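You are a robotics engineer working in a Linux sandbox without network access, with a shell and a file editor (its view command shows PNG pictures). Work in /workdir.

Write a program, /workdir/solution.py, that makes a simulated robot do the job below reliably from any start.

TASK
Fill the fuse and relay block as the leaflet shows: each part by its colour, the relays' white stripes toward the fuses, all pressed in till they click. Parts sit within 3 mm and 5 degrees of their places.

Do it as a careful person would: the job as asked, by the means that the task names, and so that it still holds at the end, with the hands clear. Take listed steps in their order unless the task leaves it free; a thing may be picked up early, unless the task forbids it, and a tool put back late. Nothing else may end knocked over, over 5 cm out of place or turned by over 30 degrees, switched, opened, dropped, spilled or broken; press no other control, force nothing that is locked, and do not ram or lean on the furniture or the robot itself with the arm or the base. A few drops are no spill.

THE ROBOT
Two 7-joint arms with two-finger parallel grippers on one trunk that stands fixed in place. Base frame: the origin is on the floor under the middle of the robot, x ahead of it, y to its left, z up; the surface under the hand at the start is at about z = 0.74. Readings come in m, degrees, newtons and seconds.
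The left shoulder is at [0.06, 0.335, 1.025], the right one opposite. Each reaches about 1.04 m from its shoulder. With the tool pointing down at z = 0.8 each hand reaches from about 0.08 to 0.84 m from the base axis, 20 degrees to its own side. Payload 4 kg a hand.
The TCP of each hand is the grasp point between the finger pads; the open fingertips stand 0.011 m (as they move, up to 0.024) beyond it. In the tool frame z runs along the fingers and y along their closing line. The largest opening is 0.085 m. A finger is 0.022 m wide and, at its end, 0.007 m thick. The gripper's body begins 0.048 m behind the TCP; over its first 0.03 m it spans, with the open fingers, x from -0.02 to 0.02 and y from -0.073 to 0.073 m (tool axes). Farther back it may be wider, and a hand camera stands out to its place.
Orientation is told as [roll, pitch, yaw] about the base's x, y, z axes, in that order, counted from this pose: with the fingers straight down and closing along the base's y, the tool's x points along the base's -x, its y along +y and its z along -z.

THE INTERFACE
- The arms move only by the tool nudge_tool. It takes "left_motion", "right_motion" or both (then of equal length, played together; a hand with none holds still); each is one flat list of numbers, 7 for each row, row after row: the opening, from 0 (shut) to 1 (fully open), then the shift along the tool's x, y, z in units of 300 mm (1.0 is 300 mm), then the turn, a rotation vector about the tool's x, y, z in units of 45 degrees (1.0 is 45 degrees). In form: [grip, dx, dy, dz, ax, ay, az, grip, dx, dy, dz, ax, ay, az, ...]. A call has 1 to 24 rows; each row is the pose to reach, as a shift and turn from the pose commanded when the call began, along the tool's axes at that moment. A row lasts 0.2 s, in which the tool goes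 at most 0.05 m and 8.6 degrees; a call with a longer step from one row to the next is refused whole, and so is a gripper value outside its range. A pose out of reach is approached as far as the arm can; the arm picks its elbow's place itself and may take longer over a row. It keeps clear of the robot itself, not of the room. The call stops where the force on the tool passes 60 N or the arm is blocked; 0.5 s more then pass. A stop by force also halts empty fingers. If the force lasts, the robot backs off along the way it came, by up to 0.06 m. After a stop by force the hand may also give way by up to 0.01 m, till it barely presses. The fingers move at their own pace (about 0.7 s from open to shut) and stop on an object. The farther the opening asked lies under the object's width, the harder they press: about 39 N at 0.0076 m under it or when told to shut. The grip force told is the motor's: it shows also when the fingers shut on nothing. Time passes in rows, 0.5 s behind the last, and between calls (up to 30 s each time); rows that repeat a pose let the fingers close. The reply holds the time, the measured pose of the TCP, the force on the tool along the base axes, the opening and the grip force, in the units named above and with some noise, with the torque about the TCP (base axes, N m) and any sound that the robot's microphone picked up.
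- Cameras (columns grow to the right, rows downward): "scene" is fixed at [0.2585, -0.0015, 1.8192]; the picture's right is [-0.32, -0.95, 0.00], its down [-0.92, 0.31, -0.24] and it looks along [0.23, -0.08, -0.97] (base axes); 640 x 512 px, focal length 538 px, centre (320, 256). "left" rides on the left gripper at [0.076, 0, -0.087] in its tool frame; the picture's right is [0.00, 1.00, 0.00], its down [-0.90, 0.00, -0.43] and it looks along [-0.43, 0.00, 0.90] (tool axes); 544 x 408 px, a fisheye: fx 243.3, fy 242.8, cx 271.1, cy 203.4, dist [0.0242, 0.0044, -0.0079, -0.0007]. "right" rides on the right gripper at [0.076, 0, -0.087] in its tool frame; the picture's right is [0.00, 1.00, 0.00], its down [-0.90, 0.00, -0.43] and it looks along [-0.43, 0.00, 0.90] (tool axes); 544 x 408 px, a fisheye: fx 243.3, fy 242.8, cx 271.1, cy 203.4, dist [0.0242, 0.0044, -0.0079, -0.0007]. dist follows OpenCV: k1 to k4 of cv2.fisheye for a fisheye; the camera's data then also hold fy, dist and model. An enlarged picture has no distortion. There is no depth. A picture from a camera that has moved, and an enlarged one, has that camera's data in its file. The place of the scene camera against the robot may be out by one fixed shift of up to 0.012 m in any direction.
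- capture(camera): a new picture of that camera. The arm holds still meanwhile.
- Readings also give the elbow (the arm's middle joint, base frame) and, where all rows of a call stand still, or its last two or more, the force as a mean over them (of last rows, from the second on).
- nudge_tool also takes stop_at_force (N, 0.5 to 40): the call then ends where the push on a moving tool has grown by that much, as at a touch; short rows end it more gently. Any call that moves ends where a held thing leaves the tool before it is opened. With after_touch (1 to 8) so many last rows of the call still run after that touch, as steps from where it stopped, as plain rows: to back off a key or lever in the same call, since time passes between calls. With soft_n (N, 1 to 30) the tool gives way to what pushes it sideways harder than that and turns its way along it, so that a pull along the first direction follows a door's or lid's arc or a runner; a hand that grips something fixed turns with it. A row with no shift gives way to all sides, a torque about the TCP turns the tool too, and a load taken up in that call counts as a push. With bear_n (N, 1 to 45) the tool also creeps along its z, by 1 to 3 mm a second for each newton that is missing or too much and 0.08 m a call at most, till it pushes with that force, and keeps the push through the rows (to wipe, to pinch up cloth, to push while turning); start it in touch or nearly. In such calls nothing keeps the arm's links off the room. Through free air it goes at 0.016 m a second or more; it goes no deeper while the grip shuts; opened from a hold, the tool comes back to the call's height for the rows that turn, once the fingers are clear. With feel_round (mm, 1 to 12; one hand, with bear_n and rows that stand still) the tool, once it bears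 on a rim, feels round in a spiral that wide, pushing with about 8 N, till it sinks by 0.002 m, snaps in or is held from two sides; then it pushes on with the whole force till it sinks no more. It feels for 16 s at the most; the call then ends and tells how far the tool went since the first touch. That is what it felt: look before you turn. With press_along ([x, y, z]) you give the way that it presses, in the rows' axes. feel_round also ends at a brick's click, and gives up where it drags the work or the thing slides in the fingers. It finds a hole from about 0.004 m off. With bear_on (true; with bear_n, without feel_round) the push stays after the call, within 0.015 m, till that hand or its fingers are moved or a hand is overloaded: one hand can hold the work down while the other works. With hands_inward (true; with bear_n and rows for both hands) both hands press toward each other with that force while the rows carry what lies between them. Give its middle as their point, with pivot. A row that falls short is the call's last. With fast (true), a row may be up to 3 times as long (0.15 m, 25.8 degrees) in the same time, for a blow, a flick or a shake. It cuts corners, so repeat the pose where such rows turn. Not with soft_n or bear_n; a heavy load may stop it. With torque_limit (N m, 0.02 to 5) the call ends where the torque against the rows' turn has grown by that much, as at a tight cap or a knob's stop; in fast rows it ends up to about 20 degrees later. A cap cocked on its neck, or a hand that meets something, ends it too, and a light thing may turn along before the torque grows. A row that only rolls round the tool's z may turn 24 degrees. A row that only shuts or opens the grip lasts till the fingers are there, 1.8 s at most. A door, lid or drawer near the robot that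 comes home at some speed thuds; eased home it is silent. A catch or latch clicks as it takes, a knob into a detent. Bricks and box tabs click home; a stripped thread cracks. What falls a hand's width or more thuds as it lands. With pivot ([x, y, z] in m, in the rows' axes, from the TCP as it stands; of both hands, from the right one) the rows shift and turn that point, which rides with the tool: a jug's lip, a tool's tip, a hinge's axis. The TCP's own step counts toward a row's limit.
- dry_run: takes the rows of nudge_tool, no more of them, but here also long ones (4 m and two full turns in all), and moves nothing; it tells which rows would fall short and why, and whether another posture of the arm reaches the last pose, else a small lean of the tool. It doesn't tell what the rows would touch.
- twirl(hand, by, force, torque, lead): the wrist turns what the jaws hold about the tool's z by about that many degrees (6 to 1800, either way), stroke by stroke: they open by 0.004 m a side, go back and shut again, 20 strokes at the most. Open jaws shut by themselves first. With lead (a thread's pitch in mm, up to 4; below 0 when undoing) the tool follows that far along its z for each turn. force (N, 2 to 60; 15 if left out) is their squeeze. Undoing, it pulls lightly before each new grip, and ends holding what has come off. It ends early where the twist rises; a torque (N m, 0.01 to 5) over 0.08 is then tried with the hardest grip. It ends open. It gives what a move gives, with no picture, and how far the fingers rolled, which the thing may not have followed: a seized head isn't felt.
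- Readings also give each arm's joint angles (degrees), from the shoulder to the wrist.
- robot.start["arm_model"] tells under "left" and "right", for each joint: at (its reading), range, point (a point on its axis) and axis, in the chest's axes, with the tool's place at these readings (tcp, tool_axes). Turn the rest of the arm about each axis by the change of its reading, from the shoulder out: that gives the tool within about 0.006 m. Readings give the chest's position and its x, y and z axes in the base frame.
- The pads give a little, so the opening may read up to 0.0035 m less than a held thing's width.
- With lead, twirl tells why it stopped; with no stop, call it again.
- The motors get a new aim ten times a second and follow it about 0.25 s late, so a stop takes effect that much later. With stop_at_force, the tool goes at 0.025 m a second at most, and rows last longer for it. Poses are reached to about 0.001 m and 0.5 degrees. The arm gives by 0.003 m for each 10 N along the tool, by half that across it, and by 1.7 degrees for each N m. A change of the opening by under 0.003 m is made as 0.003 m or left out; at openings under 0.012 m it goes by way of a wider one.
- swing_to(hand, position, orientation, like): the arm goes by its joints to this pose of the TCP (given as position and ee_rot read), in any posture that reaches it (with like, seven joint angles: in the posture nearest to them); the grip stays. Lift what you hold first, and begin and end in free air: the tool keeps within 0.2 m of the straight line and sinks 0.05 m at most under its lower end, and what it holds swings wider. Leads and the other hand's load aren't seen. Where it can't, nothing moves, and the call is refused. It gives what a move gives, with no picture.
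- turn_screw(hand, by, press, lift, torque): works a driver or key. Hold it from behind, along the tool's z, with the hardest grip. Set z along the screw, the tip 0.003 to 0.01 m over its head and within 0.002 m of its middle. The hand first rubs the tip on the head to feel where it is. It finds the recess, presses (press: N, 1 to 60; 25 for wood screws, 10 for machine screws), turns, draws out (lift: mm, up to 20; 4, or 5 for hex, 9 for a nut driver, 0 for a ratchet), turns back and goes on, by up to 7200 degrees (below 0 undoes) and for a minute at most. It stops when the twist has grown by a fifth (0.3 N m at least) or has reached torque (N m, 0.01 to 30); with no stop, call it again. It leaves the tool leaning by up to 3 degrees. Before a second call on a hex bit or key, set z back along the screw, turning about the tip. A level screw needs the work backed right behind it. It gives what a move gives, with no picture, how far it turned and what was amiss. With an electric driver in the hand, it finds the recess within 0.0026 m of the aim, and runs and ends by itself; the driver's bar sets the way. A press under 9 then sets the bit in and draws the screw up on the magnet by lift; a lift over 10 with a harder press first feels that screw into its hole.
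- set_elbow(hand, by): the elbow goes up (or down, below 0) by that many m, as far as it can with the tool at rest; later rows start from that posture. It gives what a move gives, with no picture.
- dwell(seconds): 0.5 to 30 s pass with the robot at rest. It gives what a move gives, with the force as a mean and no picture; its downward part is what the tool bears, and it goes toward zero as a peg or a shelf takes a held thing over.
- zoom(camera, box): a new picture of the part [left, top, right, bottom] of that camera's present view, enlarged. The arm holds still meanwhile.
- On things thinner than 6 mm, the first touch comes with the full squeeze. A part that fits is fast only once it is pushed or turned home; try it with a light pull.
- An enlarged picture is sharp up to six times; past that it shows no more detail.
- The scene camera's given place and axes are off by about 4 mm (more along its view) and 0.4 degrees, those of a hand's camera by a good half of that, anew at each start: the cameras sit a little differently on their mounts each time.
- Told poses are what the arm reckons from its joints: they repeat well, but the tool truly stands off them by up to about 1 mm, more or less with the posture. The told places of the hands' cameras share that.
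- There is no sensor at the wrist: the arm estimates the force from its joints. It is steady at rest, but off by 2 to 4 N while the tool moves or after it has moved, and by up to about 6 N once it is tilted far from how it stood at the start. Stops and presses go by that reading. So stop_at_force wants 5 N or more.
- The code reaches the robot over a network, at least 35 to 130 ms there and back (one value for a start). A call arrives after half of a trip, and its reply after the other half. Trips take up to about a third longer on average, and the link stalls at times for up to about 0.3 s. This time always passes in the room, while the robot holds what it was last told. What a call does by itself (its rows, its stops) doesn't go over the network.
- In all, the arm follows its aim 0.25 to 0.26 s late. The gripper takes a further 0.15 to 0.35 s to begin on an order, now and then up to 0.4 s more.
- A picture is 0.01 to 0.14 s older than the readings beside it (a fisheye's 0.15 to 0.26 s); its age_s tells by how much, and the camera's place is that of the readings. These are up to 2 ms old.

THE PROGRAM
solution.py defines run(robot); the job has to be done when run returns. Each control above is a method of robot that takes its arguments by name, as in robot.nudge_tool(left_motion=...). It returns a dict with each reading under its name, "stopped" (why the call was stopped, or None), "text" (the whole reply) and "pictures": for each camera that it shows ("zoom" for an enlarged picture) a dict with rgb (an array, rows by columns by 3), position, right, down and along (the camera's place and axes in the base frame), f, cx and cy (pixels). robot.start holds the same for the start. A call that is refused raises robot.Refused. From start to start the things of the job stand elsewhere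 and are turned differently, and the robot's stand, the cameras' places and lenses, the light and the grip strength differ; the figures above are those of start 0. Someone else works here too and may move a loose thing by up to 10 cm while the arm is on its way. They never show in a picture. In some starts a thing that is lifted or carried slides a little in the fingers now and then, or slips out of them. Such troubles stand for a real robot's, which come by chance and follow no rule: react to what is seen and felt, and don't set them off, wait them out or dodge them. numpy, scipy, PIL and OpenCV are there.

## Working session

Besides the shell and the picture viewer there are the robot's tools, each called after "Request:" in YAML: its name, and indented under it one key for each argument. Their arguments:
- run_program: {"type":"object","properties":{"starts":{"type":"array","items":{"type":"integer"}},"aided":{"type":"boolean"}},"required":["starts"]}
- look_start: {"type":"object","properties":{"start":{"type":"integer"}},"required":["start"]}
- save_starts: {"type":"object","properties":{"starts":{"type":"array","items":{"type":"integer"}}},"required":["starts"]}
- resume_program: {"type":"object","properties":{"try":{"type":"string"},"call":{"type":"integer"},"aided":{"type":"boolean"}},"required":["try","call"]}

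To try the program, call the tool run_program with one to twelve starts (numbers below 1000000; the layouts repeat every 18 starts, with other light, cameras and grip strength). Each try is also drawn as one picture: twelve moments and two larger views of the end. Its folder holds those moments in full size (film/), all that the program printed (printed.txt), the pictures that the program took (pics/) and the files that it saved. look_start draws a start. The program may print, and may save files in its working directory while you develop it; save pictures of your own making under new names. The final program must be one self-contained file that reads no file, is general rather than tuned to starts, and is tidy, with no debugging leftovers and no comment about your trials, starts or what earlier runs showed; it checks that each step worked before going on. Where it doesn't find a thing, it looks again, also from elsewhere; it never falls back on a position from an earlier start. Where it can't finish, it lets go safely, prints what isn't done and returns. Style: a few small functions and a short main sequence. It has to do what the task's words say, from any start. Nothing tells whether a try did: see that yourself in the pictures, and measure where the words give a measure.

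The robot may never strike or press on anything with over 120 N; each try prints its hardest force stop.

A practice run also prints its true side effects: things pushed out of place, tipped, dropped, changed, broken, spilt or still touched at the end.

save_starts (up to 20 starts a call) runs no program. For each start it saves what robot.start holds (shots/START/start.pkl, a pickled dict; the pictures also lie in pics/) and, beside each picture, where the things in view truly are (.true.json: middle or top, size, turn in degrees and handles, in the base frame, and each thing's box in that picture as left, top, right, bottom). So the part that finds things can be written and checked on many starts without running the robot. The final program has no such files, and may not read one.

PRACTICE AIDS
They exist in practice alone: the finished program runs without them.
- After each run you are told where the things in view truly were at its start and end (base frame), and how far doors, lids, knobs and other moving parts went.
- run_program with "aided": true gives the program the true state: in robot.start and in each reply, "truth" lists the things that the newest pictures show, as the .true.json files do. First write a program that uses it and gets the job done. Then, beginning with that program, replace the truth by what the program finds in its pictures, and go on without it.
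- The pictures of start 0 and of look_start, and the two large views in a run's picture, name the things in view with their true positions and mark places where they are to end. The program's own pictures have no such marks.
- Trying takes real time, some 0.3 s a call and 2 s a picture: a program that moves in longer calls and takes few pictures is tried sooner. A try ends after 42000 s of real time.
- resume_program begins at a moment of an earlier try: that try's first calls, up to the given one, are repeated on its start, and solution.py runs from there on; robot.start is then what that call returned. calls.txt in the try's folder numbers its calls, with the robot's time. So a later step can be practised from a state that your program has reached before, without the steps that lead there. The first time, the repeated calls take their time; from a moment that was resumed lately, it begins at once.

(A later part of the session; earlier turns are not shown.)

View /workdir/pics/z0.png

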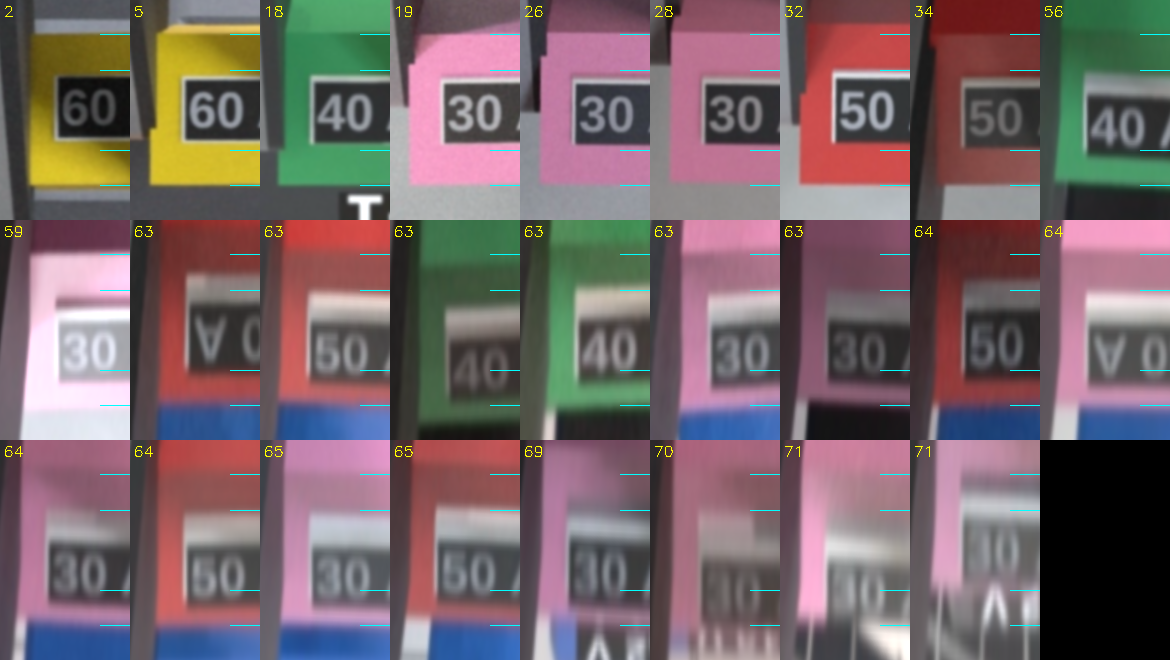

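```bash
cd /workdir/dev; wc -l *.py | tail -80
```

```text
   157 a_geom.py
    20 att.py
   144 b_view.py
    40 base0.py
   214 c_arm.py
    78 d_models.py
    20 e11.py
    29 e12.py
    31 e13.py
   394 e_find.py
     4 ed.py
    11 entry.py
   185 f_plan.py
   454 g_work.py
    21 hb.py
    15 hc.py
    15 hd.py
    12 leaf.py
    16 m1.py
    21 m2.py
    39 m3.py
    38 m4.py
    42 m5.py
    24 m6.py
    80 measure.py
    12 mont.py
   274 p1.py
   111 p2.py
   108 p3.py
   105 p4.py
    15 pairs.py
     8 sh.py
    13 sh2.py
     6 stats.py
    11 t1.py
     9 t10.py
    20 t11.py
    21 t12.py
     7 t13.py
     8 t14.py
    16 t15.py
     7 t16.py
    16 t17.py
    19 t18.py
    25 t19.py
    17 t2.py
    30 t20.py
    13 t21.py
    16 t22.py
    16 t23.py
    11 t24.py
    24 t25.py
    25 t26.py
     3 t3.py
    32 t4.py
    22 t5.py
    30 t6.py
    21 t7.py
     8 t8.py
    19 t9.py
    13 v20.py
     6 v9.py
    22 wb.py
    70 x_util.py
    18 y_drop.py
    32 z_debug.py
  3363 total
```

```bash
cd /workdir/dev; cat a_geom.py b_view.py c_arm.py
```

```text
import copy
import functools
import itertools

import cv2
import numpy as np
from scipy.optimize import least_squares, linear_sum_assignment
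from scipy.spatial import ConvexHull
from scipy.spatial.transform import Rotation
from scipy.special import expit

X, Y, Z = np.eye(3)


# ---------------------------------------------------------------- geometry

def unit(v):
    return v / np.linalg.norm(v, axis=-1, keepdims=True)


def turn(axis, degrees):
    return Rotation.from_rotvec(np.radians(degrees) * np.asarray(axis, float)).as_matrix()


def pose(rotation=np.eye(3), place=(0, 0, 0)):
    T = np.eye(4)
    T[:3, :3], T[:3, 3] = rotation, place
    return T


def inverse(T):
    return np.linalg.inv(T)


def shifted(T, by):
    return pose(T[:3, :3], T[:3, 3] + by)


def apply(T, points):
    """Points moved by a pose, or by each of many."""
    return points @ np.swapaxes(T[..., :3, :3], -1, -2) + (T[:3, 3] if T.ndim == 2 else T[..., None, :3, 3])


def gap(A, B):
    """Shift (m) and turn (rotation vector, degrees) that take pose A to pose B, in the base axes."""
    return B[:3, 3] - A[:3, 3], Rotation.from_matrix(B[:3, :3] @ A[:3, :3].T).as_rotvec(degrees=True)


def line(A, B, count=400):
    """Poses evenly spaced from A to B."""
    shift, twist = (np.outer(np.linspace(0, 1, count), change) for change in gap(A, B))
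    path = np.tile(A, (count, 1, 1))
    path[:, :3, :3] = Rotation.from_rotvec(twist, degrees=True).as_matrix() @ A[:3, :3]
    path[:, :3, 3] += shift
    return path


def box(x, y, z, paint='body', cut=0.0, cuts='xy xz yz'):
    """A convex solid as (planes, paint). Sides are half sizes or ranges in mm; `cuts` names the chamfered edges."""
    spans = [(-s, s) if np.isscalar(s) else sorted(s) for s in (x, y, z)]
    faces = {(name, sign): np.append(sign * axis, sign * span[sign > 0])
             for name, axis, span in zip('xyz', np.eye(3), spans) for sign in (-1, 1)}
    planes = list(faces.values())
    for pair in cuts.split() if cut else ():
        for a, b in itertools.product((-1, 1), (-1,) if pair.endswith('-') else (-1, 1)):
            planes.append((faces[pair[0], a] + faces[pair[1], b] - [0, 0, 0, cut]) / np.sqrt(2))
    return np.array(planes) * [1, 1, 1, 0.001], paint


def placed(solid, T):
    normals = solid[0][:, :3] @ T[:3, :3].T
    return np.column_stack([normals, solid[0][:, 3] + normals @ T[:3, 3]]), solid[1]


def outside(planes, points):
    """How far points lie outside a convex solid (a lower bound; below zero inside)."""
    return (points @ planes[:, :3].T - planes[:, 3]).max(-1)


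def clip(planes, origins, directions):
    """Where lines enter and leave a convex solid."""
    rate = directions @ planes[:, :3].T
    room = planes[:, 3] - origins @ planes[:, :3].T + 1e-9
    reach = room / np.where(np.abs(rate) < 1e-9, 1e-12, rate)
    leaving = rate > -1e-9
    return np.where(leaving, -np.inf, reach).max(-1), np.where(leaving, reach, np.inf).min(-1)


def edges_of(planes):
    """The edges of a convex solid: both ends and the two faces' normals."""
    i, j = np.triu_indices(len(planes), 1)
    meet = np.abs((planes[i, :3] * planes[j, :3]).sum(1)) < 0.999
    a, b = planes[i[meet]], planes[j[meet]]
    along = unit(np.cross(a[:, :3], b[:, :3]))
    heights = np.column_stack([a[:, 3], b[:, 3], np.zeros(len(a))])
    origin = np.linalg.solve(np.stack([a[:, :3], b[:, :3], along], 1), heights[..., None])[..., 0]
    first, last = clip(planes, origin, along)
    real = last - first > 1e-5
    ends = [origin[real] + t[real, None] * along[real] for t in (first, last)]
    return ends[0], ends[1], a[real, :3], b[real, :3]


def hidden(solids, points, eye):
    rays = eye - points
    blocked = np.zeros(len(points), bool)
    for planes, _ in solids:
        first, last = clip(planes, points, rays)
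        blocked |= (np.minimum(last, 1) - np.maximum(first, 0)) * np.linalg.norm(rays, axis=1) > 5e-5
    return blocked


def clearance(moving, poses, fixed, enough=0.006):
    """The least gap between boxes carried in each of many poses and fixed boxes; below zero where they overlap."""
    def measures(solids):
        planes = np.array([planes[:6] for planes, _ in solids])
        axes, high, low = planes[:, 1::2, :3], planes[:, 1::2, 3], -planes[:, ::2, 3]
        return axes, np.einsum('ni,nij->nj', (high + low) / 2, axes), (high - low) / 2
    own_axes, own_centres, own_halves = measures(moving)
    centres, gaps = apply(poses, own_centres), np.full(len(poses), enough)
    reach, flat = np.linalg.norm(own_halves, axis=1) + enough, centres.reshape(-1, 3)
    for axes, centre, half in zip(*measures(fixed)):
        offsets = ((flat - centre) @ axes.T).reshape(centres.shape)
        k, j = np.nonzero(((np.abs(offsets) - half).clip(0) ** 2).sum(2) < reach ** 2)
        turned = own_axes[j] @ poses[k, :3, :3].transpose(0, 2, 1) @ axes.T
        crossed = np.cross(turned[:, :, None], np.eye(3)).reshape(-1, 9, 3)
        ways = np.concatenate([turned, np.broadcast_to(np.eye(3), turned.shape), unit(crossed + 1e-9)], 1)
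        spans = np.abs(ways) @ half + (np.abs(ways @ turned.transpose(0, 2, 1)) * own_halves[j, None]).sum(2)
        np.minimum.at(gaps, k, (np.abs((ways * offsets[k, j, None]).sum(2)) - spans).max(1))
    return gaps


class Shape:
    """A union of convex solids stacked along z, with points sampled along its edges."""

    def __init__(self, solids, step=0.0015):
        self.solids = solids
        found = [edges_of(planes) for planes, _ in solids]
        self.hulls = [np.unique(np.concatenate(edges[:2]).round(6), axis=0) for edges in found]
        self.corners = np.concatenate(self.hulls)
        self.radius = np.linalg.norm(self.corners, axis=1).max()
        self.paints = list(dict.fromkeys(paint for _, paint in solids))
        sharp = [edges for edges, (_, paint) in zip(found, solids) if paint != 'wires']
        a, b, n1, n2 = (np.concatenate(column) for column in zip(*sharp))
        counts = (np.linalg.norm(b - a, axis=1) / step - 0.4).astype(int).clip(0)
        edge = np.repeat(np.arange(len(a)), counts)
        share = np.concatenate([(np.arange(n) + 1) / (n + 1) for n in counts])
        self.points = a[edge] + share[:, None] * (b - a)[edge]
        self.tangents = unit(b - a)[edge]
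        self.normals = n1[edge], n2[edge]

    def seen_from(self, eye):
        """The edge points that show from a place in the shape's frame, and which of them are on an outline."""
        rays = unit(eye - self.points)
        facing = [(n * rays).sum(1) > 0.03 for n in self.normals]
        index = np.flatnonzero(facing[0] | facing[1])
        index = index[~hidden(self.solids, self.points[index], eye)]
        return index, (facing[0] != facing[1])[index]


# ---------------------------------------------------------------- pictures

def balance(rgb):
    """The gains that make the table, which fills most of a hand's first picture, a middling grey."""
    pixels = cv2.blur(rgb.astype(np.float32), (5, 5)).reshape(-1, 3)
    return 160 / np.median(pixels[pixels[:, 1] > np.median(pixels[:, 1])], 0)


class View:
    """An undistorted picture with its camera's pose (x right, y down, z along)."""

    def __init__(self, picture, gains=1):
        axes = np.column_stack([picture[name] for name in ('right', 'down', 'along')])
        self.told = pose(Rotation.from_matrix(axes).as_matrix(), picture['position'])
        self.adjust(np.eye(4))
        self.f, self.centre = picture['f'], np.array([picture['cx'], picture['cy']]) - 0.5
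        tone = np.log(cv2.GaussianBlur(picture['rgb'].astype(np.float32), (0, 0), 0.8) * gains + 25)
        self.image, self.size, self.blockers = (1e4 * tone).astype(np.uint16), np.array(tone.shape[1::-1]), []
        plain = tone[::4, ::4].reshape(-1, 3)
        plain = plain[np.ptp(plain, axis=1) < max(0.12, np.percentile(np.ptp(plain, axis=1), 5))]
        self.white = np.median(plain[plain[:, 1] >= np.percentile(plain[:, 1], 40)], 0)

    def adjust(self, mount, white=None):
        """Corrects for how the camera truly sits and for the tone that the table usually has in it."""
        self.pose = self.told @ mount
        self.eye = self.pose[:3, 3]
        if white is not None:
            self.white = white + np.clip(self.white[1] - white[1], -0.1, 0.1)

    def past(self, solids):
        """The same view, with what these solids hide left out."""
        view = copy.copy(self)
        view.blockers = self.blockers + solids
        return view

    def project(self, points):
        local = (points - self.eye) @ self.pose[:3, :3]
        return self.centre + self.f * local[..., :2] / np.maximum(local[..., 2:], 1e-3)

    def rays(self, pixels):
        flat = (pixels - self.centre) / self.f
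        return unit(np.concatenate([flat, np.ones_like(flat[..., :1])], -1) @ self.pose[:3, :3].T)

    def scale(self, points):
        """Pixels for a metre at these points."""
        return self.f / np.maximum((points - self.eye) @ self.pose[:3, 2], 1e-3)

    def shows(self, points, border=3):
        pixels = self.project(points)
        inside = ((pixels > border) & (pixels < self.size - 1 - border)).all(-1)
        inside[inside] = ~hidden(self.blockers, points[inside], self.eye)
        return inside

    def sample(self, pixels):
        flat = pixels.reshape(len(pixels), -1, 2).astype(np.float32)
        values = cv2.remap(self.image, flat, None, cv2.INTER_LINEAR, borderMode=cv2.BORDER_REPLICATE)
        return values.reshape(*pixels.shape[:-1], 3) * np.float32(1e-4) - self.white

    def tones(self, points):
        return self.sample(self.project(points))

    def colours(self, points):
        """Red over green, blue over green and brightness at these points, as logarithms against the table's."""
        red, green, blue = np.moveaxis(self.tones(points), -1, 0)
        return np.stack([red - green, blue - green, np.maximum(np.maximum(red, green), blue)], -1)


def find_edges(view, points, tangents, reach):
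    """Searches across model edges for steps in colour.

    Gives the way across each edge, the step's distance along it (m) and how clear it is (0 to 1)."""
    pixels, scale = view.project(points), view.scale(points)
    along = unit(view.project(points + 1e-4 * tangents) - pixels + 1e-9)
    across = along[:, ::-1] * [-1, 1]
    half = int(2.5 * reach * np.median(scale)) + 4
    steps = np.arange(-half, half + 1)
    grid = (pixels[:, None, None] + steps[:, None, None] * across[:, None, None]
            + np.array([-3, -1.5, 0, 1.5, 3])[:, None] * along[:, None, None])
    profile = view.sample(grid).mean(2)
    slope = np.linalg.norm(profile[:, 2:] - profile[:, :-2], axis=2)
    before, peak, after = slope[:, :-2], slope[:, 1:-1], slope[:, 2:]
    place = (steps[2:-2] + 0.5 * (after - before) / np.maximum(2 * peak - before - after, 1e-6)) / scale[:, None]
    clear = np.where((peak >= before) & (peak > after), peak ** 2 / (peak ** 2 + 0.07 ** 2), 0)
    best = (clear * np.exp(-0.5 * (place / reach) ** 2)).argmax(1)[:, None]
    offset, clear = (np.take_along_axis(a, best, 1)[:, 0] for a in (place, clear))
    ways = across @ view.pose[:3, :2].T
    ways -= ((across * (pixels - view.centre)).sum(1) / view.f)[:, None] * view.pose[:3, 2]
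    return ways, np.where(clear > 0, offset, 0), clear


def pulls(shape, T, view, reach):
    """Weighted equations for the small motion (see `lever`) that takes a shape onto its edges in one picture."""
    points, outline, ways, offset, clear = match(shape, T, view, reach)
    weight = np.sqrt(clear * np.where(outline, 1, 0.5) / (1 + (offset / reach / 0.6) ** 2)) / (0.0001 + reach / 2)
    return np.hstack([ways, np.cross(points, ways)]) * weight[:, None], offset * weight


def lever(T):
    """Turns a small shift (m) and turn (degrees) in a frame's axes into a motion about the base's origin."""
    R = np.radians(T[:3, :3])
    return np.block([[T[:3, :3], np.cross(T[:3, 3], R.T).T], [np.zeros((3, 3)), R]])


def motion(step):
    return pose(Rotation.from_rotvec(step[3:6], degrees=True).as_matrix(), step[:3])


def solve(equations, slack, drift):
    """The least-squares step, for unknowns that have drifted from their first values and are held to them by `slack`."""
    rows, sides = zip(*equations, (np.diag(1 / np.array(slack)), -np.array(drift) / slack))
    return np.linalg.lstsq(np.vstack(rows) * slack, np.concatenate(sides), rcond=None)[0] * slack


def fit(shape, T, views, reaches, slack=(0.01,) * 3 + (20,) * 3, axes=np.eye(3)):
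    """Moves a shape onto its edges in the pictures. `slack` is how far it may go along and about `axes` (m, degrees)."""
    drift = np.zeros(6 + 3 * len(views))
    slack = np.append(slack, np.full(3 * len(views), 0.0002 if len(views) > 1 else 1e-6))
    for reach in reaches:
        frame, equations = pose(axes, T[:3, 3]), []
        for view, own in zip(views, np.eye(len(views))):
            rows, sides = pulls(shape, T, view, reach)
            equations.append((np.hstack([rows @ lever(frame), np.kron(own, rows[:, :3])]), sides))
        step = solve(equations, slack, drift)
        drift[:6] += step[:6]
        T = frame @ motion(step) @ inverse(frame) @ T
    return T


def match(shape, T, view, reach):
    index, outline = shape.seen_from(apply(inverse(T), view.eye))
    shown = view.shows(apply(T, shape.points[index]))
    points = apply(T, shape.points[index[shown]])
    if not len(points):
        return points, np.zeros(0, bool), points, np.zeros(0), np.zeros(0)
    return points, outline[shown], *find_edges(view, points, shape.tangents[index[shown]] @ T[:3, :3].T, reach)


def agreement(shape, T, views, reach=0.0004):
    """The share of the shape's visible outline that lies on edges in the pictures."""
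    found = [match(shape, T, view, reach) for view in views]
    marks = np.concatenate([(clear * np.exp(-0.5 * (offset / reach) ** 2))[outline] for _, outline, _, offset, clear in found])
    return marks.sum() / max(len(marks), 20)


# ---------------------------------------------------------------- the arms

POINTING_DOWN = np.diag([-1.0, 1.0, -1.0])
WIDEST = 0.0852
PLANNED, NEEDED = 7, 4  # degrees to spare in each joint


class Trouble(Exception):
    """A step did not work."""


def upright(yaw, place, tilt=0):
    """A pose of the tool that points down, or leans toward its camera's side."""
    return pose(turn(Z, yaw) @ turn(Y, -tilt) @ POINTING_DOWN, place)


def spin(axis, angles):
    """Turns about one axis by many angles (radians)."""
    cross, angles = np.cross(np.eye(3), axis), angles[..., None, None]
    return np.eye(3) + np.sin(angles) * cross + (1 - np.cos(angles)) * (cross @ cross)


class Chain:
    """The kinematics of one arm."""

    def __init__(self, model, chest):
        self.at, self.limits = np.array(model['at']), np.array(model['range'])
        self.points, self.axes = apply(chest, np.array(model['point'])), np.array(model['axis']) @ chest[:3, :3].T
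        self.tool = chest @ pose(np.array(model['tool_axes']).T, model['tcp'])
        joints, straight = self.forward(np.zeros((1, 7)))
        self.shoulder = joints[0, 1]
        self.lengths = np.diff(np.append(joints[0, 1::2, 2], straight[0, 2, 3]))
        self.straight = straight[0, :3, :3]
        self.side = -np.sign(self.axes[0, 2])

    def forward(self, angles):
        """The joints' places and the tool's pose for each row of joint angles."""
        T, joints = np.tile(np.eye(4), (len(angles), 1, 1)), []
        for point, axis, change in zip(self.points, self.axes, np.radians(angles - self.at).T):
            joints.append(T[:, :3, :3] @ point + T[:, :3, 3])
            link = np.tile(np.eye(4), (len(angles), 1, 1))
            link[:, :3, :3] = spin(unit(axis), change)
            link[:, :3, 3] = point - link[:, :3, :3] @ point
            T = T @ link
        return np.stack(joints, 1), T @ self.tool

    def postures(self, poses, margin=NEEDED):
        """Joint angles that reach each pose, one row for each swivel of the elbow, and how awkward each is."""
        upper, fore, hand = self.lengths
        span = (poses[:, :3, 3] - hand * poses[:, :3, 2] - self.shoulder)[:, None]
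        distance, way = np.linalg.norm(span, axis=2, keepdims=True), unit(span)
        foot = ((upper ** 2 - fore ** 2 + distance ** 2) / (2 * distance)).clip(-upper, upper)
        swivel, up = np.radians(np.arange(-50, 51, 10))[:, None], unit(Z - way[..., 2:] * way)
        elbow = foot * way + np.sqrt(upper ** 2 - foot ** 2) * (np.cos(swivel) * up + np.sin(swivel) * np.cross(way, up))
        R, angles = np.eye(3), []
        for link in (elbow, span - elbow, poses[:, None, :3, 2]):
            x, y, z = np.moveaxis((unit(link)[..., None, :] @ R)[..., 0, :], -1, 0)
            angles += [np.arctan2(y, x), np.arccos(z.clip(-1, 1))]
            R = R @ spin(Z, angles[-2]) @ spin(Y, angles[-1])
        roll = np.swapaxes(R, -1, -2) @ poses[:, None, :3, :3] @ self.straight.T
        angles.append(np.arctan2(roll[..., 1, 0], roll[..., 0, 0]))
        angles = np.degrees(np.stack(angles, -1)) * [-self.side, 1, self.side, 1, self.side, 1, self.side]
        room = np.minimum(angles - self.limits[:, 0], self.limits[:, 1] - angles)
        room[..., 3] *= 1.5
        room[..., [3, 5]] = np.minimum(room[..., [3, 5]], angles[..., [3, 5]] - 12)
        cost = swivel[:, 0] ** 2 + 2 * ((1 - room / 30).clip(0) ** 2).sum(-1)
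        return angles, np.where(room.min(-1) > margin, cost, np.inf)

    def strain(self, poses, lift, margin=PLANNED):
        """How awkward it is to reach each pose and to rise from it."""
        (low, cost), (high, more) = self.postures(poses, margin), self.postures(pose(place=lift * Z) @ poses, margin)
        return np.where(np.abs(high - low).max(-1) < 70, np.maximum(cost, more), np.inf).min(1)

    def reaches(self, T):
        return np.isfinite(self.postures(T[None])[1]).any()

    def posture(self, T):
        angles, cost = self.postures(T[None])
        return angles[0, cost.argmin()]


class Arm:
    """One arm with its gripper and camera."""

    def __init__(self, robot, name):
        self.robot, self.name = robot, name
        start = robot.start
        self.chain = Chain(start['arm_model'][name], pose(np.array(start['chest axes']).T, start['chest position']))
        self.side, self.lens = self.chain.side, start['pictures'][name]
        self.gains, self.mount, self.white = balance(self.lens['rgb']), np.eye(4), None
        self.opening, self.clicks = WIDEST, 0
        self.read(start)
        self.camera = inverse(self.pose) @ View(self.lens).pose
        self.home = upright(-90 * self.side, (0.45, 0.5 * self.side, 1.0))

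    def read(self, reply):
        def reading(what):
            return np.array(reply[f'{self.name}_{what}'])
        self.pose = pose(Rotation.from_euler('xyz', reading('ee_rot'), degrees=True).as_matrix() @ POINTING_DOWN,
                         reading('position'))
        self.angles, self.force, self.width = reading('joint angles'), reading('contact_force'), reading('grip_width')
        self.elbow = reading('elbow')
        self.lowest = min(getattr(self, 'lowest', 9), self.elbow[2])  # DEBUG
        self.clicks += any(sound in str(reply.get('heard')) for sound in ('snap', 'click'))
        self.reply = reply
        heard(self, reply)
        return reply.get('stopped')

    def holds(self):
        return self.opening == 0 and self.width > 0.003

    def contorted(self):
        return min(self.angles[1], self.angles[5]) < 0

    def at(self, T, reach=0.004, angle=3):
        shift, twist = gap(self.pose, T)
        return np.linalg.norm(shift) < reach and np.linalg.norm(twist) < angle

    def play(self, steps, **options):
        """Runs rows given as (shift, turn) in the base axes; gives the reason if it was stopped."""
        R = self.pose[:3, :3]
        rows = [[self.opening / WIDEST, *(shift @ R / 0.3), *(twist @ R / 45)] for shift, twist in steps]
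        return self.read(self.robot.nudge_tool(**{f'{self.name}_motion': np.ravel(rows).tolist()}, **options))

    def follow(self, path, pace=0.04, **options):
        """Goes along a dense path of poses, easing out at the end; gives the reason if it was stopped."""
        turns = Rotation.from_matrix(path[1:, :3, :3] @ path[:-1, :3, :3].transpose(0, 2, 1)).magnitude()
        lengths = np.maximum(np.linalg.norm(np.diff(path[:, :3, 3], axis=0), axis=1) / pace, np.degrees(turns) / 7)
        run = np.append(0, np.cumsum(lengths + 1e-9))
        count = int(run[-1]) + 1
        marks = np.append(np.arange(1, count), [count - 0.3, count, count]) / count * run[-1]
        rows = path[np.searchsorted(run, marks - 1e-12).clip(0, len(path) - 1)]
        for batch in np.array_split(rows, (len(rows) + 21) // 22):
            steps = [gap(self.pose, T) for T in batch]
            if np.linalg.norm(steps[0][0]) > 0.049 or np.linalg.norm(steps[0][1]) > 8.5:
                return 'fell behind'
            stopped = self.play(steps, **options)
            if stopped:
                return stopped

    def move(self, goal, **options):
        return self.follow(line(self.pose, goal), **options)

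    def settle(self, goal):
        """A short move that is repeated until it is exact."""
        for _ in range(3):
            if self.at(goal, 0.06, 25) and not self.at(goal, 0.0004, 0.35):
                self.move(goal, pace=0.01)
        if not self.at(goal, 0.002, 2):
            raise Trouble('the hand is not where it should be')

    def rise(self, height, pace=0.015):
        return self.move(shifted(self.pose, height * Z), pace=pace)

    def route(self, start, goal, via):
        """A path on which the hand turns the way that its joints allow: straight through `via`, or as the joints go."""
        share = np.linspace(0, 1, 1000)
        path = self.chain.forward(self.angles + share[:, None] * (self.chain.posture(goal) - self.angles))[1]
        shift, twist = (np.outer(1 - share, a) + np.outer(share, b) for a, b in zip(gap(path[0], start), gap(path[-1], goal)))
        path[:, :3, :3] = Rotation.from_rotvec(twist, degrees=True).as_matrix() @ path[:, :3, :3]
        path[:, :3, 3] += shift
        if via is not None:
            places = np.array([start[:3, 3], *via, goal[:3, 3]])
            run = np.append(0, np.cumsum(np.linalg.norm(np.diff(places, axis=0), axis=1) + 1e-6))
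            path[:, :3, 3] = np.column_stack([np.interp(share * run[-1], run, column) for column in places.T])
        path[:, 2, 3] = path[:, 2, 3].clip(min(start[2, 3], goal[2, 3]))
        return path

    def swing(self, goal):
        tilt = Rotation.from_matrix(goal[:3, :3] @ POINTING_DOWN).as_euler('xyz', degrees=True)
        return self.read(self.robot.swing_to(hand=self.name, position=goal[:3, 3].tolist(), orientation=tilt.tolist(),
                                             like=self.chain.posture(goal).tolist()))

    def grip(self, opening):
        opening = float(np.clip(opening, 0, WIDEST))
        if opening != self.opening:
            self.opening = opening
            self.play([(np.zeros(3), np.zeros(3))] * 2)

    def bear(self, newtons, shifts, **options):
        """Presses straight down with a force, while going through these sideways shifts."""
        steps = [(shift, np.zeros(3)) for shift in shifts]
        return self.play(steps, bear_n=newtons, press_along=(-self.pose[2, :3]).tolist(), **options)

    def push(self, newtons, calm):
        """Presses straight down with a force. The arm bends outward under load, so it is drawn back to match.

        `calm` is the force that was read before the touch."""
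        outward = unit((self.pose[:3, 3] - self.chain.shoulder) * [1, 1, 0])
        shift = 0.0004 * (self.force - calm) * [1, 1, 0] - 0.00022 * (newtons - self.force[2]) * outward
        return self.bear(newtons, np.outer([0.3, 0.6, 0.85, 1, 1, 1], shift))

    def ease(self, calm):
        """Takes the push off, so that the hand does not jump when it comes free."""
        if self.force[2] > calm[2] + 5:
            self.push(float(np.clip(calm[2] + 3, 3, 8)), calm)

    def look(self, centre, radius):
        """An enlarged picture of the space round a place."""
        local = apply(inverse(self.pose @ self.camera), centre + radius * np.vstack([np.eye(3), -np.eye(3)]))
        aside = np.hypot(local[:, 0], local[:, 1]) + 1e-9
        angle = np.arctan2(aside, local[:, 2])
        bent = angle * np.polyval(np.append(self.lens['dist'][::-1], 1), angle ** 2)
        pixels = local[:, :2] * (self.lens['f'] * bent / aside)[:, None] + [self.lens['cx'], self.lens['cy']]
        size = self.lens['rgb'].shape[1::-1]
        low, high = np.clip(pixels.min(0), 0, np.subtract(size, 30)), np.clip(pixels.max(0), 30, size)
        reply = self.robot.zoom(camera=self.name, box=[int(v) for v in (*low, *high + 0.99)])
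        heard(self, reply)
        view = View(reply['pictures']['zoom'], self.gains)
        view.adjust(self.mount, self.white)
        view.blockers = [placed(solid, self.pose) for solid in hand_solids(self.width)[:7]]
        return view
```

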